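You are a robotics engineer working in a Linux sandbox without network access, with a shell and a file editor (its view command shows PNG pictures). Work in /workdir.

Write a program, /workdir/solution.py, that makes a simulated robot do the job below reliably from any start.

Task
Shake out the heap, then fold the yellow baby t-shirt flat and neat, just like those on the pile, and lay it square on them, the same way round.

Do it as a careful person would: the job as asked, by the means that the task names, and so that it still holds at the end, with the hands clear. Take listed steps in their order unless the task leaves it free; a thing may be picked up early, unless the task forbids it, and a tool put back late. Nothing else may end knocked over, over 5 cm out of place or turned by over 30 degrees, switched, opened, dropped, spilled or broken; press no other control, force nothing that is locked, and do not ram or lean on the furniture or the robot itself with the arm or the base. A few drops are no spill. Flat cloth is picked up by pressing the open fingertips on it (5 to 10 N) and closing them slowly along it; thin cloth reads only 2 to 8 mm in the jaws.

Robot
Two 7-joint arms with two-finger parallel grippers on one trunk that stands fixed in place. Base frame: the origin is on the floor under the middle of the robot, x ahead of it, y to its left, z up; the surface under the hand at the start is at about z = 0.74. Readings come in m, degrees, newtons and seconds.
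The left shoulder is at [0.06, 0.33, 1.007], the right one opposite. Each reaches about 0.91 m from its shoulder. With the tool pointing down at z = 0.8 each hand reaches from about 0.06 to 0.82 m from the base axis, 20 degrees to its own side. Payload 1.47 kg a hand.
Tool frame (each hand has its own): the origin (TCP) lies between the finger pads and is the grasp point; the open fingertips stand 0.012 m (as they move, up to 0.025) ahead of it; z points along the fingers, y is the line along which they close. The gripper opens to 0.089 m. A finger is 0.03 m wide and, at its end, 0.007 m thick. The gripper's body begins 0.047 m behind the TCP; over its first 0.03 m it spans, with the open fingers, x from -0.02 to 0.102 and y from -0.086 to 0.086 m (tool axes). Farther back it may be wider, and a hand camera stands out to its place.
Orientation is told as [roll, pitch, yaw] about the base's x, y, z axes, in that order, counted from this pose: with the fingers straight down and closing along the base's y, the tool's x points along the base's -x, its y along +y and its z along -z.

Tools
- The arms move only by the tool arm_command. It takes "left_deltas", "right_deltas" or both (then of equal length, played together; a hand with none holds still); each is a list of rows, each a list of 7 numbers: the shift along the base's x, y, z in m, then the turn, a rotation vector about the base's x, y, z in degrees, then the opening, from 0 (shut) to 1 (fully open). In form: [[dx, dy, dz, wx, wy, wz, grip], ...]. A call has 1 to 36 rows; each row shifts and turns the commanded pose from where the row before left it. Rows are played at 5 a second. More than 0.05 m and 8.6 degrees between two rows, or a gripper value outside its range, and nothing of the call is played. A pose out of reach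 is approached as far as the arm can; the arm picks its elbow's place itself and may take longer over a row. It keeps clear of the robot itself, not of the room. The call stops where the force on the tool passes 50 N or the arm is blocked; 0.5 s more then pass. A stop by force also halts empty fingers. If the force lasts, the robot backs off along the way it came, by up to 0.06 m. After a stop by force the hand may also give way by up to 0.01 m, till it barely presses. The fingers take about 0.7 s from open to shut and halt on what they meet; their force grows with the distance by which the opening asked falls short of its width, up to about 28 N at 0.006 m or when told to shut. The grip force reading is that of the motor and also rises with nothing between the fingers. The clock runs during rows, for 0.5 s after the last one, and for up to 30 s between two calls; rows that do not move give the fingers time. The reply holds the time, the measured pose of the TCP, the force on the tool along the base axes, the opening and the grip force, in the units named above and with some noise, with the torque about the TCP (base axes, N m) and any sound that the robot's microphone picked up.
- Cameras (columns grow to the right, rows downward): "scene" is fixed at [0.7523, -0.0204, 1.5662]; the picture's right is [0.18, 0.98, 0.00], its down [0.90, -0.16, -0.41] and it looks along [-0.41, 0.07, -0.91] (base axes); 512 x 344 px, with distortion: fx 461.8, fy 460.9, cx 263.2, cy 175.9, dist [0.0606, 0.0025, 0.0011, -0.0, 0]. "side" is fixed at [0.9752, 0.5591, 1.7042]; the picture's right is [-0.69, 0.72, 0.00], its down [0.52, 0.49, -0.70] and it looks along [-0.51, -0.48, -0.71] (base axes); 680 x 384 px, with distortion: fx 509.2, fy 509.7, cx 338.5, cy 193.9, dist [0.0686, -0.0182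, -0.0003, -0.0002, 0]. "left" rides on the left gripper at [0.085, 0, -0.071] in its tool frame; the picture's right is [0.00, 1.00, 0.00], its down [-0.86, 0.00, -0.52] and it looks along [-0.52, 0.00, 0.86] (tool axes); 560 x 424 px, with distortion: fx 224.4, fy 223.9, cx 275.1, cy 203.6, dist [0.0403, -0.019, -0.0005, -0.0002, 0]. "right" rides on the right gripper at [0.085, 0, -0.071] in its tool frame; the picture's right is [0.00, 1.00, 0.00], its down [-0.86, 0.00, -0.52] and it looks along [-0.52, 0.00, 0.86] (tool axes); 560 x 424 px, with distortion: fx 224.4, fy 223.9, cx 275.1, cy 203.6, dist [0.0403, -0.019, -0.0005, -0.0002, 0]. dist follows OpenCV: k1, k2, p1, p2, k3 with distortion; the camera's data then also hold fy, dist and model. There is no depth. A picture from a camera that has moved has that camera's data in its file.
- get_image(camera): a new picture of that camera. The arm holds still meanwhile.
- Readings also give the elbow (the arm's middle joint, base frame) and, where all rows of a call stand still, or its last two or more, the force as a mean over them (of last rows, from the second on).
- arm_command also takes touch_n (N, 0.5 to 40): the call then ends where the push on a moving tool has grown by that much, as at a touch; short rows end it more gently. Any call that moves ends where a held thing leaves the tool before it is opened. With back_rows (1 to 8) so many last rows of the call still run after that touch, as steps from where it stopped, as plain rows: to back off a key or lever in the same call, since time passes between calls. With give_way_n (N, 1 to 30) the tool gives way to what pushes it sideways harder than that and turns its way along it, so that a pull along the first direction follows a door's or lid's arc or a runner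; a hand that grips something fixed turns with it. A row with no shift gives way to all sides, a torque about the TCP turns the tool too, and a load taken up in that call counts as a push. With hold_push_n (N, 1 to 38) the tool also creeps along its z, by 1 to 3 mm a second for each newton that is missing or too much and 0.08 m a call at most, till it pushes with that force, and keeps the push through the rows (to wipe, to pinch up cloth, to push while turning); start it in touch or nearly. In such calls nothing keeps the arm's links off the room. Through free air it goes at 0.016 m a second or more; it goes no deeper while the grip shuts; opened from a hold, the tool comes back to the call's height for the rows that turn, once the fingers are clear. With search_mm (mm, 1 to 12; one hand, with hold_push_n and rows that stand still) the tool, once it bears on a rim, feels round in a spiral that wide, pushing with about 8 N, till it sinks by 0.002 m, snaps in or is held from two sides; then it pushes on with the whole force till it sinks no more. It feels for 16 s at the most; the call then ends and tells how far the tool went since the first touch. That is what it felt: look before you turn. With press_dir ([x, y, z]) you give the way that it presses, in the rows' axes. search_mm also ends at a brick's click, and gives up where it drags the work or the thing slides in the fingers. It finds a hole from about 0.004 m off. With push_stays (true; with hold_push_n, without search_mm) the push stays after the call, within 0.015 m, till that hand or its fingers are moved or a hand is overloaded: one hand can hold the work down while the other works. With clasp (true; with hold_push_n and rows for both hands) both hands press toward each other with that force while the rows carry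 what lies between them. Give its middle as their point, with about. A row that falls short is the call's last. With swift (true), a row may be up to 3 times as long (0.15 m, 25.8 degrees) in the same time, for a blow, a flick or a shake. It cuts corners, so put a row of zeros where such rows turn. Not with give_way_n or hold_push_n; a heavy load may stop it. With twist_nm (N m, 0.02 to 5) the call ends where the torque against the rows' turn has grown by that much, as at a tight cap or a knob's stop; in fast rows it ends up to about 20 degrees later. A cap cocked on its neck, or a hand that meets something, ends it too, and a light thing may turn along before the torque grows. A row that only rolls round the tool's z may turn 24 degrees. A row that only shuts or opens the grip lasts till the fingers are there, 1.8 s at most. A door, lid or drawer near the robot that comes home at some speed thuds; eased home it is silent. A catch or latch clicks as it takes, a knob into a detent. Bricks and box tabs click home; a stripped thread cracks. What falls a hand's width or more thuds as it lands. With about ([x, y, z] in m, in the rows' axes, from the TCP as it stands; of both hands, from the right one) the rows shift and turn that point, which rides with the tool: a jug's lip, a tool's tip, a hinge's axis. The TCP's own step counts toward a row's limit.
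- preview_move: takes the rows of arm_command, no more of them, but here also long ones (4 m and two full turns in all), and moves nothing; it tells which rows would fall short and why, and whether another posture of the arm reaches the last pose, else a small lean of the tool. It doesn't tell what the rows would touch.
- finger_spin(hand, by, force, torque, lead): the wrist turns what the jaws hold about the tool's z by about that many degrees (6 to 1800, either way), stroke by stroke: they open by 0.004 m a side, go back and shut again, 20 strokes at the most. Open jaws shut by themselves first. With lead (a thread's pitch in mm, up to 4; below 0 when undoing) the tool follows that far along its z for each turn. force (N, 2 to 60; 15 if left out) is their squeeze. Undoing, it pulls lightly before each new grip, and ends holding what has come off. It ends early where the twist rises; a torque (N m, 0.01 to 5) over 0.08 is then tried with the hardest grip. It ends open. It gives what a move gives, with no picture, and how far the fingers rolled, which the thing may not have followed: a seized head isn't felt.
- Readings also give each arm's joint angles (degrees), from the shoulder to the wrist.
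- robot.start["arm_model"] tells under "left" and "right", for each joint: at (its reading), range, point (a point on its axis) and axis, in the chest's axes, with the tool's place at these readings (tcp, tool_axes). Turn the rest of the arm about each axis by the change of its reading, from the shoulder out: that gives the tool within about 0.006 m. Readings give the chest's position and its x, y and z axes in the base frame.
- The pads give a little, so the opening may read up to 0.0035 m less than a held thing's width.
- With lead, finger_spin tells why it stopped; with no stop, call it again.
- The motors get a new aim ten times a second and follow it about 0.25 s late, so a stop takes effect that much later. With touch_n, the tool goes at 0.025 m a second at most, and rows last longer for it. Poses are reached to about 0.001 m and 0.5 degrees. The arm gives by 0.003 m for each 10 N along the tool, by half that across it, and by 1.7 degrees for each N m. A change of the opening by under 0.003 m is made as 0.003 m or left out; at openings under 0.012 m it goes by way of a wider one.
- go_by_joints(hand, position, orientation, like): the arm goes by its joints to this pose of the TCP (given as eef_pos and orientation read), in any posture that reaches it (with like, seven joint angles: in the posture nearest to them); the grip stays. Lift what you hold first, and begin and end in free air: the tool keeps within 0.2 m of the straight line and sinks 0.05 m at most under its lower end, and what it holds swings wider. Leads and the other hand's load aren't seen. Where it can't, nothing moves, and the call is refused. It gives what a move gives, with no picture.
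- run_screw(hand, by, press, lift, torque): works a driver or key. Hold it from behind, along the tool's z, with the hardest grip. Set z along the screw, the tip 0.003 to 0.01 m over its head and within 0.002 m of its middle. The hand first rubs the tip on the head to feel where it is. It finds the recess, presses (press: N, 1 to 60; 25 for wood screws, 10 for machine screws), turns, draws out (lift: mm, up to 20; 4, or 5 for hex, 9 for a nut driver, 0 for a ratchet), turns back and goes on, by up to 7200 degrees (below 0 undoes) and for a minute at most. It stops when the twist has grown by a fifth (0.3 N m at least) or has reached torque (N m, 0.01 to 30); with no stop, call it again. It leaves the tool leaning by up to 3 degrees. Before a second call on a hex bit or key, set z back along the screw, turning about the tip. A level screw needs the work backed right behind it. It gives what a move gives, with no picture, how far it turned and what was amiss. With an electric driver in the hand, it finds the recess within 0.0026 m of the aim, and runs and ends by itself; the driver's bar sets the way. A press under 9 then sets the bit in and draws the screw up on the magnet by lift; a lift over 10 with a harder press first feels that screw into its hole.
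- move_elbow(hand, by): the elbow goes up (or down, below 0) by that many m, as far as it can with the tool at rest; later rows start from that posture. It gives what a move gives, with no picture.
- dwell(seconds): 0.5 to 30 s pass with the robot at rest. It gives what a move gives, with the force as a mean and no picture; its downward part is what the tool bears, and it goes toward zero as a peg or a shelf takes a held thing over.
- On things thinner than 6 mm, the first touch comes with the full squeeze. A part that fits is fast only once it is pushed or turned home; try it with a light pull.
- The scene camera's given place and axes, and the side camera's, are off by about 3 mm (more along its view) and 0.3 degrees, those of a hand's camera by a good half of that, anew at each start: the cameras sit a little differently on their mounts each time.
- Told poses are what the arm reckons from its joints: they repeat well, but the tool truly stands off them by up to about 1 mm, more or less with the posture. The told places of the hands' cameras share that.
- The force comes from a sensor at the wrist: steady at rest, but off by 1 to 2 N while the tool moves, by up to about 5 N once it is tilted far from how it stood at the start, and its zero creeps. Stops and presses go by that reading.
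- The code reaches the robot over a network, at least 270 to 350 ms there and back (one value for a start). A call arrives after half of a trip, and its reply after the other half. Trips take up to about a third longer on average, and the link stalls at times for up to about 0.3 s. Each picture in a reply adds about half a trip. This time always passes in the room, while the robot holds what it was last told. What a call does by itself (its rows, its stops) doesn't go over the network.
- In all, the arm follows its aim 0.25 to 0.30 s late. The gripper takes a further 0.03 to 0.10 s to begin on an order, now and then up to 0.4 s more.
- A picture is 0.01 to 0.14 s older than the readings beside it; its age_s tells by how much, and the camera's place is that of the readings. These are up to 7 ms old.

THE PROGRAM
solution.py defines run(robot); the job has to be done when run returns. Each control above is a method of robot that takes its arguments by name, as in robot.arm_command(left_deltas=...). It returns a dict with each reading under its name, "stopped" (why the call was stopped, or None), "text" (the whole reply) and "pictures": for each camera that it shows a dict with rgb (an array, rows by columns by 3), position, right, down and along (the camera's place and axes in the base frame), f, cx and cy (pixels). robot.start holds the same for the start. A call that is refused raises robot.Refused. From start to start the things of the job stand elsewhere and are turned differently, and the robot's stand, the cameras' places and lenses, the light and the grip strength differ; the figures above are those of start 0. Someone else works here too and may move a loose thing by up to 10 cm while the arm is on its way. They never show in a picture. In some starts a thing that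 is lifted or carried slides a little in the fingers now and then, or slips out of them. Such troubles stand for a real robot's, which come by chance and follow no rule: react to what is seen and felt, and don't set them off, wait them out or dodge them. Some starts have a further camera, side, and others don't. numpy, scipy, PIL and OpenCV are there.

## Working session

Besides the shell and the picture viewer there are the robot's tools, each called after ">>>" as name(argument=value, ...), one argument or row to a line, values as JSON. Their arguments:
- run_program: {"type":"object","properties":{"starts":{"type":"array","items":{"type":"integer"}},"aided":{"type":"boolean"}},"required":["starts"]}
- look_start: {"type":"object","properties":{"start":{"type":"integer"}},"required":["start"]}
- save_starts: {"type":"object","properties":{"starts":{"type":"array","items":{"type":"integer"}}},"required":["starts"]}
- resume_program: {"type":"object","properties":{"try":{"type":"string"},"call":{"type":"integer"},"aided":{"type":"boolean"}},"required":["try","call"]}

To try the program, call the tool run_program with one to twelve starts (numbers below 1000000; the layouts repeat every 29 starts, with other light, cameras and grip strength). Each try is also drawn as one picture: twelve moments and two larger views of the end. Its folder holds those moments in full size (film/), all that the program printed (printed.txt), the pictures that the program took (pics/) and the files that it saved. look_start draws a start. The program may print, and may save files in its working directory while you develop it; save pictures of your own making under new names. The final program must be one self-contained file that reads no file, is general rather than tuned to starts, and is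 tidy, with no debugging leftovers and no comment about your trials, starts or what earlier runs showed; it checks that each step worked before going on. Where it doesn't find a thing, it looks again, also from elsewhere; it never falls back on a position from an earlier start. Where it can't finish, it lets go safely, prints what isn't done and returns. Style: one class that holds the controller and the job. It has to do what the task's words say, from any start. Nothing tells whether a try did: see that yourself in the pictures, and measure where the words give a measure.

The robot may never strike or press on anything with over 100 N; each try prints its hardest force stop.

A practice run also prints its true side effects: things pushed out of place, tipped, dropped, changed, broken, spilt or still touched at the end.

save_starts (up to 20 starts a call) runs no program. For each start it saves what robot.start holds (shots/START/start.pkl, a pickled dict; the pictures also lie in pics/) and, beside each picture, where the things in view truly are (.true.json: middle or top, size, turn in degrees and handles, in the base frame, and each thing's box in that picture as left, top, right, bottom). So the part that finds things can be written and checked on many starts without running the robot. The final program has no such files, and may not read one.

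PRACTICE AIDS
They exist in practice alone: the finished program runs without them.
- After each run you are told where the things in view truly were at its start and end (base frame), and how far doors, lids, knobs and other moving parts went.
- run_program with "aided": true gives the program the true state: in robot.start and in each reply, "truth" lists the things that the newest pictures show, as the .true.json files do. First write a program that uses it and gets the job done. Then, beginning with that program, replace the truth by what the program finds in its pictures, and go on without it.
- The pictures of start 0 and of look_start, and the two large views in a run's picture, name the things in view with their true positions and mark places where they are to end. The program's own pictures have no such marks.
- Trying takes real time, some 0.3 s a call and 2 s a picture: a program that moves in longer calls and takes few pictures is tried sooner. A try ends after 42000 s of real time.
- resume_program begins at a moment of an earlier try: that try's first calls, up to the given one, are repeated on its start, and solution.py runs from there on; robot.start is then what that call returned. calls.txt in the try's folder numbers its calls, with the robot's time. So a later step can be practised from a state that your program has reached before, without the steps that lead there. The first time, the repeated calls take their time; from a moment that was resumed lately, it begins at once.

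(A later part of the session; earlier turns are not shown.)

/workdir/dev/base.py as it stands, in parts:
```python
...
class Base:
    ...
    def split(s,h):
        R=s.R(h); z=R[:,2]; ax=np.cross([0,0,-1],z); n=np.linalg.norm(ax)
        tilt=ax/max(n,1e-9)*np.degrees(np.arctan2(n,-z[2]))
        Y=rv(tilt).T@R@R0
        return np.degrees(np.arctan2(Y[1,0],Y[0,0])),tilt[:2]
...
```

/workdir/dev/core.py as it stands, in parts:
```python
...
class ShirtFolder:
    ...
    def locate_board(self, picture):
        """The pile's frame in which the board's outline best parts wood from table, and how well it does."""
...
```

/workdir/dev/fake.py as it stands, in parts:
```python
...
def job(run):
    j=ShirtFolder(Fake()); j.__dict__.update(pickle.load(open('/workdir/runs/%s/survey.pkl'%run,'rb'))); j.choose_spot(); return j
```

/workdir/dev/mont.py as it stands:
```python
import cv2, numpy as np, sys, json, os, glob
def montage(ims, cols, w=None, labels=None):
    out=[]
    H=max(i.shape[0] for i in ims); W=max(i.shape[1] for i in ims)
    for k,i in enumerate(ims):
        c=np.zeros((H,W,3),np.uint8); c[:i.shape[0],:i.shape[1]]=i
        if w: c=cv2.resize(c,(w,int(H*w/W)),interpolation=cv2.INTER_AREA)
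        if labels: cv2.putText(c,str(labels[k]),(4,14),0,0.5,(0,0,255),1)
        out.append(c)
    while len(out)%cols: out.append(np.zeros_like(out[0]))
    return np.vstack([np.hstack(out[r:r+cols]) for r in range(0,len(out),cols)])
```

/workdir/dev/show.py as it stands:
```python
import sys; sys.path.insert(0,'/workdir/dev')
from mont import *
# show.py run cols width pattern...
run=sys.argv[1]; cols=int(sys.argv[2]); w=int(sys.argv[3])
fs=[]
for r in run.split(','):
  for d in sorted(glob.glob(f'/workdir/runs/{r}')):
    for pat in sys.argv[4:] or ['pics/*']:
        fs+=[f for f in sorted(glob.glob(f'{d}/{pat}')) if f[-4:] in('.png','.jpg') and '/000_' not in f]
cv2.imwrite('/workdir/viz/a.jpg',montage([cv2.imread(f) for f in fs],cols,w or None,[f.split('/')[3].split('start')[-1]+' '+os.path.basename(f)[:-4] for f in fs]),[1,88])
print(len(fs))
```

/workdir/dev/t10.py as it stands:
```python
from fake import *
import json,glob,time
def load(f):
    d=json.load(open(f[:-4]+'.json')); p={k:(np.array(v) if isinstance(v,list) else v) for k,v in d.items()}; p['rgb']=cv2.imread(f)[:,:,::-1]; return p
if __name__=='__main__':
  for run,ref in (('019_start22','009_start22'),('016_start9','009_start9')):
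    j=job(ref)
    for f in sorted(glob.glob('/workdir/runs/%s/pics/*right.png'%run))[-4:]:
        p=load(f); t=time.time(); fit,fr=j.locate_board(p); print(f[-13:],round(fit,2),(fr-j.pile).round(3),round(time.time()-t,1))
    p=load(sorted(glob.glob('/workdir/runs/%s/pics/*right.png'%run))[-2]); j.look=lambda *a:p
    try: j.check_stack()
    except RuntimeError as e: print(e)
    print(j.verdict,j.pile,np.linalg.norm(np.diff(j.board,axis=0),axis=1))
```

View /workdir/viz/a.jpg

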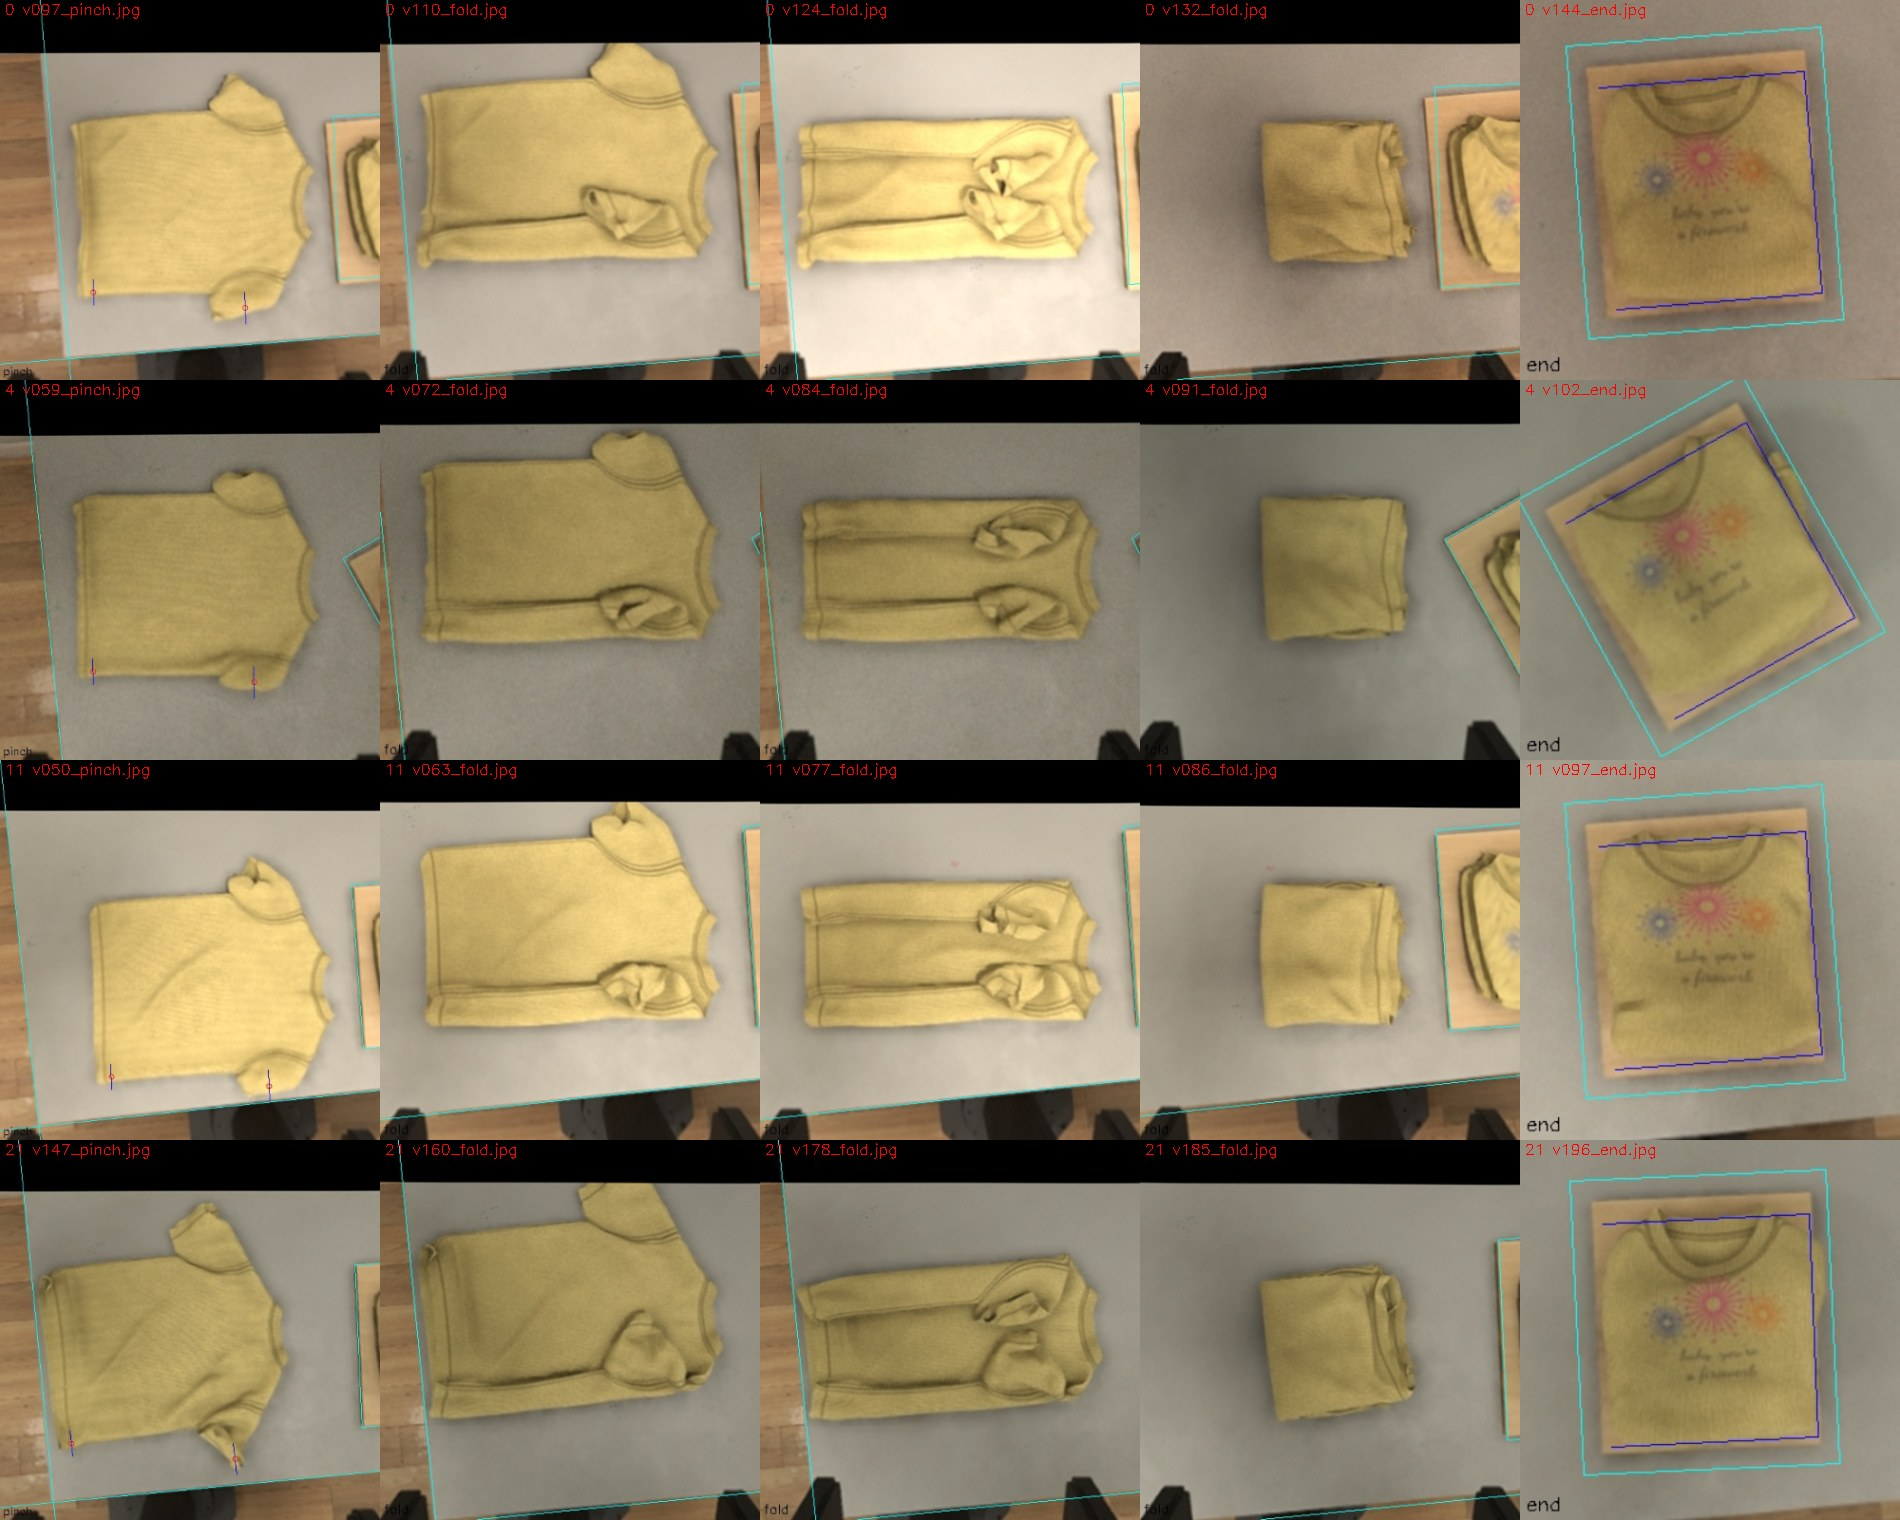

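```bash
cd /workdir; cat > dev/th.py <<'E'
import sys,glob,re
for d in sorted(glob.glob('/workdir/runs/%s'%sys.argv[1])):
    L=open(d+'/log.txt').read().split('\n'); out=[]; last=None
    for l in L:
        m=re.search(r"'lies_open': ([\d.]+), 'top_z': ([\d.]+)",l)
        if m: last=(float(m[1]),float(m[2]))
        if last and ('STEP fold' in l or 'STEP hem' in l or l.startswith('    fold u')): out.append('%s %.2f/%d'%(l.split()[1] if 'STEP' in l else '',last[0],round((last[1]-.74)*1e3)))
        if last and 'verdict' in l: out.append('END %.2f/%d'%(last[0],round((last[1]-.789)*1e3)))
    print(d.split('/')[-1],' | '.join(out))
E
python3 dev/th.py '022_*'; grep -n "board fit" runs/022_*/log.txt; sed -n '/STEP fold/,$p' runs/022_start4/log.txt | cut -c1-260 | grep -v " pic "
```

```text
022_start0 hem 0.65/33 | fold 0.90/30 |  0.72/31 |  0.56/31 |  0.29/38 | END 0.29/42
022_start11 hem 0.68/33 | fold 0.91/33 |  0.74/42 |  0.56/41 |  0.29/38 | END 0.29/41
022_start12 hem 0.67/32 | fold 0.89/30 |  0.75/40 |  0.58/40 |  0.28/51 | END 0.29/45
022_start14 hem 0.68/28 | fold 0.90/32 |  0.74/38 |  0.56/38 |  0.29/39 | END 0.28/42
022_start19 hem 0.66/25 | fold 0.92/30 |  0.74/36 |  0.56/36 |  0.29/39 | END 0.30/39
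022_start2 hem 0.67/29 | fold 0.89/39 |  0.73/37 |  0.57/36 |  0.28/44 | END 0.29/38
022_start21 hem 0.66/26 | fold 0.92/31 |  0.76/32 |  0.57/36 |  0.28/38 | END 0.31/39
022_start25 hem 0.69/25 | fold 0.91/32 |  0.74/34 |  0.56/34 |  0.29/39 | END 0.29/42
022_start27 hem 0.69/28 | fold 0.90/35 |  0.75/44 |  0.58/43 |  0.30/49 | END 0.32/38
022_start28 hem 0.68/30 | fold 0.93/25 |  0.75/36 |  0.59/36 |  0.29/45 | END 0.32/39
022_start4 hem 0.66/30 | fold 0.90/35 |  0.74/35 |  0.58/35 |  0.29/38 | END 0.30/38
022_start7 hem 0.71/27 | fold 0.89/29 |  0.75/30 |  0.58/32 |  0.29/41 | END 0.30/39
runs/022_start0/log.txt:161:    board fit 0.78 [-0.004  0.005  3.   ]
runs/022_start0/log.txt:168:    board fit 0.48 [ 0.003 -0.001  0.   ]
runs/022_start0/log.txt:174:    board fit 0.64 [ 0.     0.001 -0.5  ]
runs/022_start11/log.txt:110:    board fit 0.77 [0. 0. 0.]
runs/022_start11/log.txt:117:    board fit 0.39 [ 0.    -0.003  0.   ]
runs/022_start11/log.txt:122:    board fit 0.69 [0. 0. 0.]
runs/022_start12/log.txt:100:    board fit 0.77 [0.001 0.    0.   ]
runs/022_start12/log.txt:107:    board fit 0.37 [-0.002  0.002  0.5  ]
runs/022_start12/log.txt:112:    board fit 0.57 [-0.001  0.     0.   ]
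runs/022_start14/log.txt:117:    board fit 0.77 [0. 0. 0.]
runs/022_start14/log.txt:124:    board fit 0.44 [-0.002 -0.002  0.5  ]
runs/022_start14/log.txt:130:    board fit 0.74 [0. 0. 0.]
runs/022_start19/log.txt:118:    board fit 0.76 [0.001 0.    0.   ]
runs/022_start19/log.txt:125:    board fit 0.51 [ 0.001 -0.002  0.   ]
runs/022_start19/log.txt:131:    board fit 0.55 [-0.001  0.     0.   ]
runs/022_start2/log.txt:118:    board fit 0.77 [0.001 0.    0.   ]
runs/022_start2/log.txt:125:    board fit 0.39 [-0.001 -0.005  0.   ]
runs/022_start2/log.txt:131:    board fit 0.71 [0. 0. 0.]
runs/022_start21/log.txt:227:    board fit 0.77 [0. 0. 0.]
runs/022_start21/log.txt:234:    board fit 0.37 [ 0.002 -0.002  0.5  ]
runs/022_start21/log.txt:239:    board fit 0.54 [0.    0.001 0.   ]
runs/022_start25/log.txt:114:    board fit 0.77 [ 0.    -0.001  0.   ]
runs/022_start25/log.txt:121:    board fit 0.47 [0.002 0.003 0.   ]
runs/022_start25/log.txt:127:    board fit 0.57 [0.    0.002 0.   ]
runs/022_start27/log.txt:161:    board fit 0.77 [0. 0. 0.]
runs/022_start27/log.txt:168:    board fit 0.38 [-0.002 -0.001  0.5  ]
runs/022_start27/log.txt:173:    board fit 0.52 [0. 0. 0.]
runs/022_start28/log.txt:105:    board fit 0.77 [0.001 0.    0.   ]
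runs/022_start28/log.txt:112:    board fit 0.38 [-0.002 -0.004  0.5  ]
runs/022_start28/log.txt:118:    board fit 0.50 [-0.001 -0.001  0.5  ]
runs/022_start4/log.txt:114:    board fit 0.78 [0.001 0.    0.   ]
runs/022_start4/log.txt:121:    board fit 0.42 [ 0.003 -0.005  0.   ]
runs/022_start4/log.txt:126:    board fit 0.67 [0. 0. 0.]
runs/022_start7/log.txt:100:    board fit 0.78 [0. 0. 0.]
runs/022_start7/log.txt:107:    board fit 0.42 [0.    0.001 0.   ]
runs/022_start7/log.txt:112:    board fit 0.66 [0. 0. 0.]
    STEP fold t170
    pinch {'left': [[0.375, 0.173], [-0.016, 1.0], 0.036], 'right': [[0.36, -0.056], [0.016, -1.0], 0.045]}
[60] pinch/pinch/travel w2248 t173.1 L [0.375, 0.173, 0.841] [0, 0, -89] F[0.4, -0.2, 0.4] g0.0355 j[6, 21, 6, 113] R [0.36, -0.056, 0.84] [0, 0, 91] F[0.0, 0.3, 0.2] g0.0456 j[10, 33, 0, 131]
[61] pinch_side/pinch/pinch w2256 t174.9 L [0.375, 0.173, 0.771] [0, 0, -89] F[-0.2, -0.3, 0.4] g0.0355 j[4, 22, -2, 119] R [0.36, -0.056, 0.771] [0, 0, 91] F[0.3, 0.3, 0.9] g0.0456 j[12, 29, -12, 141]
[62] pinch_side/pinch/pinch w2382 t182.1 L [0.388, 0.172, 0.767] [0, 0, -89] F[0.1, 0.0, 6.5] g0.0024 j[4, 21, -5, 120] R [0.378, -0.054, 0.768] [0, 0, 91] F[-0.9, -0.5, 6.9] g0.0064 j[12, 28, -14, 140]
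[63] fold/fold_side/swing_over w2428 t184.6 L [0.457, 0.176, 0.771] [-45, -1, -89] F[-0.2, -1.0, -1.4] g0.0024 j[1, 17, 2, 108] R [0.458, -0.056, 0.771] [45, -1, 90] F[-0.1, 0.5, -0.1] g0.0061 j[8, 26, 1, 120]
[64] fold/fold_side/release w2472 t187.1 L [0.464, 0.176, 0.85] [-45, -1, -89] F[-0.4, -0.8, -2.0] g0.0256 j[1, 17, 4, 108] R [0.458, -0.056, 0.771] [45, -1, 90] F[-0.2, -0.1, -0.2] g0.0061 j[8, 26, 1, 120]
[65] look/look/travel w2516 t189.8 L [0.323, 0.122, 0.951] [0, 14, -179] F[0.0, 0.0, 0.8] g0.0888 j[12, 30, 12, 32] R [0.457, -0.056, 0.771] [45, -1, 90] F[0.0, 0.3, 0.0] g0.0061 j[8, 26, 1, 120]
[67] fold/fold_side w2553 t191.9 L [0.324, 0.122, 0.951] [0, 14, -179] F[-0.3, 0.1, 0.7] g0.0888 j[12, 30, 12, 32] R [0.472, -0.055, 0.771] [45, 0, 91] F[-0.2, 0.4, 0.0] g0.0061 j[9, 25, 0, 120]
[68] look/look/travel w2572 t193.2 L [0.322, 0.123, 0.95] [0, 14, -180] F[-0.3, 0.1, 1.0] g0.0888 j[12, 30, 12, 32] R [0.472, -0.055, 0.771] [45, 0, 91] F[-0.1, 0.4, -0.1] g0.0061 j[9, 25, 0, 120]
[70] fold/fold_side/release w2619 t196.2 L [0.322, 0.123, 0.95] [0, 14, -180] F[-0.1, 0.3, 0.6] g0.0888 j[12, 30, 12, 32] R [0.48, -0.055, 0.85] [45, 0, 91] F[-0.5, 0.0, -0.2] g0.0253 j[8, 27, 1, 122]
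[71] look/look/travel w2624 t198.7 L [0.434, 0.028, 1.031] [0, 14, -180] F[0.2, 0.3, 0.8] g0.0888 j[1, 39, -2, 41] R [0.379, -0.433, 1.02] [0, 0, 135] F[-0.3, 0.5, 0.6] g0.0253 j[-26, 7, 3, 24]
    fold u 0.001 0.329 size [0.329 0.233] fill 0.91 widths [[-0.077, 0.125], [-0.08, 0.128], [-0.078, 0.152], [-0.081, 0.135]]
    pinch {'left': [[0.617, 0.177], [-0.016, 1.0], 0.036], 'right': [[0.648, -0.045], [0.016, -1.0], 0.045]}
[73] pinch/pinch/travel w2632 t202.2 L [0.616, 0.174, 0.842] [0, 0, -89] F[-0.2, 0.1, 0.4] g0.0365 j[-2, 21, -13, 115] R [0.649, -0.044, 0.84] [0, 0, 91] F[-0.2, 0.4, 0.1] g0.0456 j[10, 25, -20, 125]
[74] pinch_side/pinch/pinch w2651 t204.8 L [0.618, 0.181, 0.77] [0, 0, -89] F[0.0, 0.1, 0.3] g0.0365 j[-2, 20, -17, 117] R [0.648, -0.046, 0.771] [0, 0, 91] F[-0.1, 0.5, 0.0] g0.0456 j[10, 22, -21, 126]
[75] pinch_side/pinch/pinch w2796 t212.0 L [0.607, 0.18, 0.767] [0, 0, -89] F[-1.1, 0.1, 7.0] g0.0024 j[-2, 20, -16, 117] R [0.634, -0.045, 0.768] [0, 0, 91] F[0.6, 0.7, 6.6] g0.0067 j[10, 22, -21, 127]
[76] fold/fold_side/swing_over w2876 t215.7 L [0.54, 0.176, 0.769] [45, 2, -88] F[-0.3, -0.1, 2.0] g0.0024 j[86, -68, -29, 171] R [0.537, -0.049, 0.768] [-44, 0, 91] F[-0.1, 1.4, 1.4] g0.0067 j[93, -62, -29, 176]
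[77] fold/fold_side/release w2921 t218.3 L [0.507, 0.175, 0.85] [45, 2, -88] F[-0.6, -0.3, 2.4] g0.0243 j[105, -82, -18, 146] R [0.537, -0.049, 0.768] [-44, 0, 91] F[0.0, 1.3, 1.3] g0.0067 j[93, -62, -29, 176]
[78] look/look/travel w2963 t220.8 L [0.543, 0.126, 0.951] [0, 14, -179] F[-0.1, 0.1, 1.0] g0.0888 j[140, -113, -18, 38] R [0.537, -0.049, 0.768] [-44, 0, 91] F[-0.3, 1.4, 1.4] g0.0067 j[93, -62, -29, 176]
[80] fold/fold_side/release w3005 t223.8 L [0.543, 0.126, 0.951] [0, 14, -179] F[-0.2, 0.3, 0.7] g0.0888 j[143, -117, -17, 38] R [0.505, -0.049, 0.85] [-44, 0, 91] F[-0.1, 0.7, 0.9] g0.0243 j[109, -73, -17, 157]
[81] look/look/travel w3013 t227.0 L [0.434, 0.027, 1.03] [0, 14, 180] F[-0.3, 0.2, 0.9] g0.0888 j[153, -117, 10, 32] R [0.379, -0.433, 1.019] [0, 0, 135] F[-0.1, 0.2, 0.3] g0.0243 j[132, -156, 13, 15]
[82] look/look/travel/change_posture w3019 t231.6 L [0.434, 0.028, 1.03] [0, 14, 180] F[-0.1, 0.1, 1.0] g0.0888 j[153, -117, 10, 32] R [0.38, -0.432, 1.02] [0, 0, 135] F[0.1, 0.0, 0.3] g0.0243 j[-18, 0, 0, 27]
[83] look/look/travel/change_posture w3025 t234.8 L [0.434, 0.029, 1.031] [0, 14, -180] F[-0.1, 0.3, 0.8] g0.0888 j[56, -12, -13, 49] R [0.38, -0.433, 1.019] [0, 0, 135] F[0.1, 0.0, 0.5] g0.0243 j[-18, 0, 0, 27]
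    fold u -0.002 0.331 size [0.332 0.16 ] fill 1.01 widths [[-0.077, 0.081], [-0.08, 0.082], [-0.078, 0.08], [-0.081, 0.079]]
    pinch {'right': [[0.438, 0.188], [1.0, 0.016], 0.04], 'left': [[0.564, 0.19], [1.0, 0.016], 0.04]}
[85] pinch/pinch/travel w3030 t238.6 L [0.584, 0.188, 0.846] [0, -12, -179] F[-0.2, 0.2, -0.3] g0.0397 j[31, -21, 15, 5] R [0.418, 0.187, 0.846] [0, 12, -179] F[-0.3, 0.3, 0.2] g0.0397 j[30, 37, -41, 82]
[86] fold_in_half/pinch/pinch w3036 t240.2 L [0.568, 0.19, 0.777] [0, -12, -179] F[-0.2, 0.0, -0.2] g0.0397 j[31, -20, 17, 4] R [0.433, 0.189, 0.778] [0, 12, -179] F[-0.4, 0.5, 0.4] g0.0397 j[32, 32, -45, 83]
[87] fold_in_half/pinch/pinch w3138 t247.5 L [0.568, 0.176, 0.77] [0, -12, -179] F[-1.0, 0.5, 8.3] g0.0072 j[32, -19, 17, 6] R [0.436, 0.177, 0.77] [-1, 12, -179] F[0.0, 1.7, 6.8] g0.0067 j[30, 32, -46, 83]
[88] fold/fold_in_half w3225 t252.7 L [0.569, -0.102, 0.781] [0, -13, -179] F[-0.4, -0.3, 0.7] g0.0072 j[42, -10, 17, 33] R [0.43, -0.113, 0.78] [-12, 18, 177] F[0.2, 0.6, 1.4] g0.0040 j[13, 10, -35, 59]
[89] fold/fold_in_half/release w3259 t256.2 L [0.557, -0.116, 0.862] [0, -12, -179] F[-0.2, 0.1, 0.0] g0.0253 j[42, -9, 16, 36] R [0.418, -0.128, 0.86] [-12, 18, 177] F[-0.5, 0.4, 0.5] g0.0248 j[-25, 60, 47, -4]
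[90] look/look/travel w3262 t259.0 L [0.38, 0.467, 1.019] [0, 0, -135] F[0.3, 0.1, -0.3] g0.0253 j[25, -38, -21, 42] R [0.436, -0.05, 1.031] [0, 14, -180] F[-0.1, 0.3, 0.3] g0.0883 j[-36, 65, 23, 19]
    fold u 0.168 0.332 size [0.164 0.161] fill 1.00 widths [[-0.08, 0.084], [-0.076, 0.084], [-0.079, 0.085], [-0.077, 0.083]]
[92] look/look/travel w3267 t261.3 L [0.381, 0.467, 1.02] [0, 0, -135] F[0.0, 0.3, 0.1] g0.0253 j[25, -38, -21, 42] R [0.415, -0.334, 1.07] [0, 14, -180] F[-0.3, 0.8, 0.3] g0.0883 j[-32, 23, 19, -17]
    board fit 0.78 [0.001 0.    0.   ]
    pinch {'left': [[0.438, 0.012], [0.999, 0.046], 0.05], 'right': [[0.569, 0.018], [0.999, 0.046], 0.05]}
[94] pinch/pinch/travel w3272 t264.9 L [0.427, 0.011, 0.85] [0, 6, -178] F[-0.2, 0.5, 0.5] g0.0499 j[56, -13, -3, 47] R [0.59, 0.018, 0.851] [0, -12, -178] F[-0.4, 0.1, 0.0] g0.0496 j[9, 41, -27, 42]
[95] carry_to_pile/pinch/pinch w3292 t267.4 L [0.436, 0.012, 0.781] [0, 6, -178] F[-0.1, 0.2, 1.0] g0.0499 j[54, -12, -1, 45] R [0.574, 0.019, 0.78] [0, -12, -177] F[-0.2, 0.0, 0.1] g0.0496 j[7, 41, -29, 44]
[96] carry_to_pile/pinch/pinch w3350 t270.4 L [0.438, 0.002, 0.775] [0, 6, -177] F[0.0, 1.1, 7.4] g0.0061 j[54, -12, 0, 46] R [0.572, 0.01, 0.771] [0, -12, -177] F[0.6, 0.9, 5.8] g0.0056 j[6, 41, -29, 44]
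[97] carry_to_pile w3433 t275.8 L [0.527, -0.225, 1.0] [-1, 15, 119] F[0.0, -0.3, 0.6] g0.0048 j[50, -2, 4, -13] R [0.597, -0.352, 0.999] [0, -15, 119] F[-0.3, 0.4, 0.2] g0.0051 j[-36, 36, 0, 59]
    board fit 0.42 [ 0.003 -0.005  0.   ]
[99] carry_to_pile w3521 t280.8 L [0.388, -0.298, 0.83] [-24, 25, 108] F[0.0, -0.2, 2.1] g0.0045 j[84, -23, -20, 21] R [0.454, -0.427, 0.83] [-32, -5, 122] F[-0.3, 0.6, 1.1] g0.0051 j[-52, 29, 62, -17]
[100] carry_to_pile/release w3550 t283.4 L [0.374, -0.313, 0.91] [-24, 25, 108] F[-0.1, -0.1, 1.6] g0.0304 j[85, -22, -19, 18] R [0.441, -0.442, 0.911] [-32, -5, 122] F[-0.1, 0.2, 0.5] g0.0304 j[-59, 28, 54, -8]
[101] look/look/travel w3554 t286.2 L [0.38, 0.467, 1.02] [0, 0, -135] F[-0.2, 0.1, 0.3] g0.0304 j[44, -49, -33, 54] R [0.416, -0.336, 1.07] [0, 14, -180] F[-0.5, 0.3, 0.3] g0.0888 j[-47, 32, 28, -26]
    board fit 0.67 [0. 0. 0.]
    verdict [[-0.009, 0.011], [0.005, 0.002]] [0.036, 0.006] 19.837
    truth [{'name': 'yellow baby t-shirt', 'centre': [0.48, -0.335, 0.805], 'corners': [[0.385, -0.295, 0.814], [0.459, -0.427, 0.814], [0.594, -0.353, 0.79], [0.523, -0.228, 0.787]], 'top_z': 0.827, 'own_corners': [[0.507, -0.257, 0.792], [0.566, -0.381, 0.80
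```

```bash
cd /workdir; sed -n '/STEP fold/,/fold u/p' runs/022_start0/log.txt | cut -c1-260 ; grep survey runs/022_start0/log.txt | tail -1; ls runs/022_start0/pics | grep png | tr '\n' ' '
```

```text
    STEP fold t284
    pinch {'left': [[0.419, 0.172], [-0.04, 0.999], 0.036], 'right': [[0.397, -0.044], [0.04, -0.999], 0.045]}
[98] pinch/pinch/travel w3688 t288.3 L [0.42, 0.172, 0.841] [0, 0, -88] F[0.2, -0.1, -0.2] g0.0360 j[18, 6, 1, 115] R [0.397, -0.043, 0.841] [0, 0, 92] F[0.1, -0.2, 0.2] g0.0446 j[-21, 62, -16, 140]
[99] pinch_side/pinch/pinch w3694 t290.2 L [0.418, 0.171, 0.771] [0, 0, -88] F[0.2, 0.0, 0.1] g0.0360 j[18, 6, -2, 117] R [0.396, -0.044, 0.771] [0, 0, 92] F[-0.1, -0.1, 0.3] g0.0446 j[-9, 48, -31, 150]
[100] pinch_side/pinch/pinch w3809 t297.6 L [0.433, 0.171, 0.767] [1, 0, -88] F[-0.1, 0.4, 7.3] g0.0036 j[18, 5, -2, 117] R [0.414, -0.042, 0.768] [0, 0, 92] F[1.2, -0.8, 6.3] g0.0040 j[-7, 45, -33, 150]
[101] fold/fold_side/swing_over w3865 t300.9 L [0.499, 0.176, 0.77] [-45, -1, -87] F[-0.1, -0.2, 0.5] g0.0036 j[9, 6, 8, 104] R [0.516, -0.04, 0.773] [40, 0, 92] F[0.3, 0.1, 0.3] g0.0040 j[6, 39, -15, 126]
[102] fold/fold_side/release w3892 t303.4 L [0.507, 0.178, 0.85] [-45, -1, -87] F[-0.3, 0.0, 0.1] g0.0252 j[9, 5, 9, 105] R [0.516, -0.04, 0.772] [40, 0, 92] F[0.0, 0.1, 0.4] g0.0040 j[6, 39, -15, 126]
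[103] look/look/travel w3926 t306.2 L [0.368, 0.12, 0.95] [0, 14, -178] F[0.4, -0.2, 0.0] g0.0889 j[18, 20, 0, 39] R [0.515, -0.04, 0.773] [40, 0, 92] F[0.4, 0.1, 0.5] g0.0040 j[6, 39, -15, 126]
[104] pic left {'own_corners': [[0.486, 0.204, 0.759], [0.657, 0.198, 0.75], [0.706, -0.025, 0.741], [0.487, -0.03, 0.756]], 'neck': [0.546, -0.128, 0.742], 'lies_open': 0.74, 'top_z': 0.785}
[105] fold/fold_side w3957 t308.7 L [0.368, 0.12, 0.95] [0, 14, -178] F[0.4, -0.2, 0.0] g0.0889 j[18, 20, 0, 39] R [0.53, -0.04, 0.774] [35, 0, 92] F[0.2, 0.1, 0.4] g0.0040 j[5, 40, -18, 126]
[106] look/look/travel w3973 t310.0 L [0.367, 0.12, 0.951] [0, 14, -178] F[0.2, -0.3, 0.0] g0.0889 j[18, 20, 0, 39] R [0.53, -0.04, 0.774] [35, 0, 92] F[0.2, 0.2, 0.5] g0.0040 j[5, 40, -18, 126]
[107] pic left {'own_corners': [[0.488, 0.204, 0.757], [0.657, 0.198, 0.75], [0.706, -0.025, 0.741], [0.503, -0.029, 0.754]], 'neck': [0.547, -0.128, 0.742], 'lies_open': 0.72, 'top_z': 0.786}
[108] fold/fold_side/release w4006 t312.9 L [0.367, 0.12, 0.951] [0, 14, -178] F[0.2, -0.3, -0.2] g0.0889 j[18, 20, 0, 39] R [0.537, -0.039, 0.854] [35, 0, 92] F[0.0, 0.0, 0.2] g0.0245 j[8, 40, -15, 127]
[109] look/look/travel w4012 t315.7 L [0.481, 0.03, 1.03] [0, 14, -180] F[0.3, -0.5, 0.1] g0.0889 j[14, 24, -9, 43] R [0.381, -0.432, 1.021] [0, 0, 135] F[0.3, 0.0, 0.2] g0.0245 j[-46, 23, 12, 16]
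[110] pic left {'own_corners': [[0.488, 0.204, 0.757], [0.657, 0.198, 0.75], [0.706, -0.025, 0.741], [0.503, -0.029, 0.759]], 'neck': [0.547, -0.128, 0.742], 'lies_open': 0.72, 'top_z': 0.771}
    fold u -0.004 0.324 size [0.328 0.236] fill 0.89 widths [[-0.073, 0.122], [-0.078, 0.128], [-0.076, 0.142], [-0.081, 0.143]]
    survey pile [ 0.551 -0.278  1.909] [0.165 0.155] true [([0.553, -0.278, 0.779], 3.0)] spot [0.564 0.034] edges [(94, np.float64(0.181)), (-176, np.float64(-0.34))]
000_left.png 000_right.png 000_scene.png 000_side.png 002_right.png 005_right.png 007_left.png 009_left.png 023_left.png 035_right.png 051_left.png 063_right.png 075_left.png 086_right.png 100_left.png 113_left.png 126_left.png 134_left.png 137_left.png 141_left.png 149_left.png 152_left.png 157_left.png 166_right.png 168_right.png 174_right.png 180_right.png 
```

```bash
cd /workdir; cat dev/t18.py; cat dev/fake.py; head -c 600 runs/022_start0/pics/134_left.json; echo; sed -n 120,145p runs/022_start0/calls.txt | cut -c1-150
```

```text
# dry run of the steps on the pictures of a batch
from t10 import *
import re,traceback
batch=sys.argv[1]; ims=[]
for d in sorted(glob.glob('/workdir/runs/%s'%batch)):
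    j=job(os.path.basename(d)); n=d.split('start')[1]
    L=open(d+'/log.txt').read().split('\n'); pics=[x for x in sorted(glob.glob(d+'/pics/*.png')) if '/000_' not in x]
    P=[i for i,l in enumerate(L) if '] pic ' in l]
    for f,i in zip(pics,P):
        if 'read h' not in L[i+1]: continue
        k=int(L[i][1:L[i].index(']')])
        if k<20 or k>125: continue
        p=load(f); v=j.top_view(p); sh=j.shirt_in(v); r=j.read_shirt(sh,v); st=j.next_step(r,['heap'])
        u,w=j.pixels(p,np.dstack([GRID,np.full(GRID.shape[:2],0.744)])); im=cv2.remap(np.ascontiguousarray(p['rgb'][:,:,::-1]),u.astype('f4'),w.astype('f4'),1)
        px=lambda q:tuple(int(x) for x in ((q-GRID_ORIGIN)/CELL)[::-1])
        got=[]
        def pinch(g,top=CLOTH_Z,drift=(0,0),either_way=True):
            got.append((g,j.plan_pinch(g,top,either_way)[0])); return ShirtFolder.pinch(j,g,top,drift,either_way)
        j.pinch=pinch; j.robot.verbose=False; j.holding=set(); j.change_posture=lambda *a:None; j.picture=lambda h:p; j.follow_pile=lambda *a:None
        j.look(j.nearer_hand(j.spot),j.spot,0.48); err=''
        try:
            if st=='cuffs': j.pinch(j.find_cuffs(sh)); j.spread()
            elif st=='hem': j.lay_by_hem(r); st+='U'*int(r['face_up'])
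            elif st=='fold':
                j.fold_side(r,-1,.081); j.look('left',j.spot,.38); j.fold_side(r,1,.081); j.look('right',j.spot,.38); j.fold_in_half(r['frame'],0,0,.158)
                j.carry_to_pile(j.on_shirt(r['frame'],(0.16,0)),j.heading(r['frame'][2]),0.13)
        except RuntimeError as e:
            err=str(e); print(n,k,st,e,[f.name for f in traceback.extract_tb(e.__traceback__)])
        for g,c in got[:2]:
          for h,g in g.items(): cv2.line(im,px(g[0]+j.left_of(g[1])*g[2]/2),px(g[0]-j.left_of(g[1])*g[2]/2),(0,0,255) if h=='right' else (255,0,0),2)
        a,b=px(j.spot); im=cv2.resize(im[b-115:b+115,a-115:a+115][::-1,::-1].copy(),(170,170),interpolation=cv2.INTER_AREA)
        cv2.putText(im,'%s@%d %s %s'%(n,k,st[:5],'ERR'*bool(err)),(2,12),0,0.4,(0,0,255),1)
        cv2.putText(im,'h%.1f b%.1f n%.1f c%.0f'%(r['hem']*1e3,r['body']*1e3,r['neck']*1e3,max([c for g,c in got]+[0])),(2,166),0,0.38,(255,255,255),1); ims.append(im)
ims+=[ims[0]*0]*(-len(ims)%11)
cv2.imwrite('/workdir/viz/a.jpg',np.vstack([np.hstack(ims[i:i+11]) for i in range(0,len(ims),11)]),[1,90])
# dry run of the motion code against a fake robot, to catch slips of the pen
import sys,pickle,numpy as np,os
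os.makedirs('/tmp/fake_start1',exist_ok=True); os.chdir('/tmp/fake_start1')
sys.path.insert(0,'/workdir/dev')
from core import *
class Fake:
    class Refused(Exception): pass
    def __init__(s):
        s.start=pickle.load(open('/workdir/shots/1/start.pkl','rb')); s.st={k:v for k,v in s.start.items() if k!='pictures'}; s.st['stopped']=None; s.st['text']=''; s.worst=0
    def arm_command(s,**k):
        lim=(0.15,25.8) if k.get('swift') else (0.05,8.6)
        for h in SIDE:
            for r in k.get(h+'_deltas',[]):
                assert np.linalg.norm(r[:3])<=lim[0] and np.linalg.norm(r[3:6])<=lim[1],r
                s.st[h+'_eef_pos']=np.add(s.st[h+'_eef_pos'],r[:3])
                s.st[h+'_orientation']=(Rotation.from_rotvec(r[3:6],degrees=True)*Rotation.from_euler('xyz',s.st[h+'_orientation'],degrees=True)).as_euler('xyz',degrees=True)
                s.st[h+'_finger_gap']=max(0.004,r[6]*FULL_GAP)
        if s.verbose: print(*['%s %s %s'%(h[0],np.round(s.st[h+'_eef_pos'],3),np.round(s.st[h+'_orientation'])) for h in SIDE if h+'_deltas' in k],len(k.get('left_deltas',k.get('right_deltas'))))
        return dict(s.st)
    verbose=True
def job(run):
    j=ShirtFolder(Fake()); j.__dict__.update(pickle.load(open('/workdir/runs/%s/survey.pkl'%run,'rb'))); j.choose_spot(); return j
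{"position": [0.432, 0.121, 1.038], "right": [0.0373, -0.9993, -0.0059], "down": [-0.9549, -0.0374, 0.2946], "along": [-0.2946, -0.0054, -0.9556], "f": 224.4, "cx": 275.1, "cy": 203.6, "fy": 223.9, "dist": [0.0403, -0.019, -0.0005, -0.0002, 0], "model": "radial", "age_s": 0.034}
120 343.1 s get_image
121 345.9 s arm_command
122 349.3 s arm_command
123 353.7 s go_by_joints
124 354.1 s get_image
125 357.3 s arm_command
126 359.0 s arm_command
127 366.4 s arm_command
128 371.5 s arm_command
129 374.1 s arm_command
130 377.6 s arm_command
131 381.7 s go_by_joints
132 382.1 s get_image
133 384.9 s arm_command
134 385.3 s get_image
135 389.4 s arm_command
136 392.1 s arm_command
137 395.0 s arm_command
138 401.3 s arm_command
139 401.8 s get_image
140 406.5 s arm_command
141 409.1 s arm_command
142 413.0 s arm_command
143 417.5 s go_by_joints
144 417.9 s get_image
```

```bash
cd /workdir/dev; cat t10.py; python3 - <<'E'
from t10 import *
j=job('022_start0')
for f in sorted(glob.glob('/workdir/runs/022_start0/pics/*.png'))[4:]:
    try:
        fit,fr=j.locate_board(load(f)); print(f[-14:],round(fit,2),(fr-j.pile).round(3))
    except Exception as e: print(f,e)
E
```

```text
from fake import *
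import json,glob,time
def load(f):
    d=json.load(open(f[:-4]+'.json')); p={k:(np.array(v) if isinstance(v,list) else v) for k,v in d.items()}; p['rgb']=cv2.imread(f)[:,:,::-1]; return p
if __name__=='__main__':
  for run,ref in (('019_start22','009_start22'),('016_start9','009_start9')):
    j=job(ref)
    for f in sorted(glob.glob('/workdir/runs/%s/pics/*right.png'%run))[-4:]:
        p=load(f); t=time.time(); fit,fr=j.locate_board(p); print(f[-13:],round(fit,2),(fr-j.pile).round(3),round(time.time()-t,1))
    p=load(sorted(glob.glob('/workdir/runs/%s/pics/*right.png'%run))[-2]); j.look=lambda *a:p
    try: j.check_stack()
    except RuntimeError as e: print(e)
    print(j.verdict,j.pile,np.linalg.norm(np.diff(j.board,axis=0),axis=1))
/002_right.png 0.66 [0.    0.002 0.   ]
/005_right.png 0.77 [0. 0. 0.]
s/007_left.png 0.26 [-0.002  0.008  0.   ]
s/009_left.png 0.62 [0.001 0.007 0.   ]
s/023_left.png 0.0 [-0.069  0.12  10.5  ]
/035_right.png 0.0 [ -0.12  -0.12 -33.  ]
s/051_left.png 0.61 [0.001 0.007 0.   ]
/063_right.png 0.0 [-2.70e-02  1.20e-01  2.95e+01]
s/075_left.png 0.0 [2.0e-03 1.2e-01 3.0e+01]
/086_right.png 0.0 [ -0.12  -0.12 -33.  ]
s/100_left.png 0.57 [0.001 0.007 0.   ]
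s/113_left.png 0.58 [-0.003  0.012  2.5  ]
s/126_left.png 0.62 [-0.004  0.012  2.5  ]
s/134_left.png 0.01 [-0.01  0.12 -6.5 ]
s/137_left.png 0.01 [-0.012  0.118 -3.   ]
s/141_left.png 0.63 [-0.004  0.012  3.   ]
s/149_left.png 0.04 [-2.0e-03  1.8e-02  3.0e+00]
s/152_left.png 0.03 [-1.0e-03  1.8e-02  3.5e+00]
s/157_left.png 0.32 [-0.004  0.013  2.5  ]
/166_right.png 0.64 [-0.004  0.009  2.5  ]
/168_right.png 0.78 [-0.004  0.005  3.   ]
/174_right.png 0.48 [-1.e-03  4.e-03  3.e+00]
/180_right.png 0.64 [-0.004  0.006  2.5  ]
```

```bash
cd /workdir; sed -n '/STEP cuffs/,/STEP hem/p' runs/022_start0/log.txt | cut -c1-240 | head -6;  python3 dev/show.py '022_*' 8 240 'v*_read.jpg'
```

```text
    STEP cuffs t206
    pinch {'left': [[0.613, 0.128], [0.667, 0.745], 0.052], 'right': [[0.432, -0.165], [-0.044, -0.999], 0.052]}
[76] pinch/pinch/travel w2929 t209.1 L [0.613, 0.126, 0.842] [0, 0, -132] F[0.0, 0.1, 0.1] g0.0518 j[27, -8, 5, 65] R [0.432, -0.165, 0.841] [0, 0, 87] F[0.2, -0.2, 0.3] g0.0515 j[-11, 35, 0, 116]
[77] lay_flat/pinch/pinch w2943 t211.7 L [0.614, 0.13, 0.77] [0, 0, -132] F[0.1, -0.2, 0.5] g0.0518 j[26, -8, 6, 64] R [0.432, -0.166, 0.771] [0, 0, 87] F[0.3, -0.2, 0.4] g0.0515 j[-8, 31, -13, 126]
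[78] lay_flat/pinch/pinch w3171 t224.6 L [0.616, 0.128, 0.766] [0, 0, -132] F[0.0, -0.4, 6.8] g0.0047 j[26, -7, 7, 64] R [0.433, -0.165, 0.773] [0, 0, 88] F[-0.4, 0.1, 6.0] g0.0058 j[-8, 31, -14, 126]
[79] lay_flat/spread w3219 t227.5 L [0.509, 0.195, 1.199] [0, 0, -86] F[-0.4, 0.2, 0.3] g0.0047 j[28, -13, 2, 110] R [0.536, -0.132, 1.202] [0, 0, 94] F[-0.1, -0.4, 0.2] g0.0050 j[0, 34, -11, 114]
49
```

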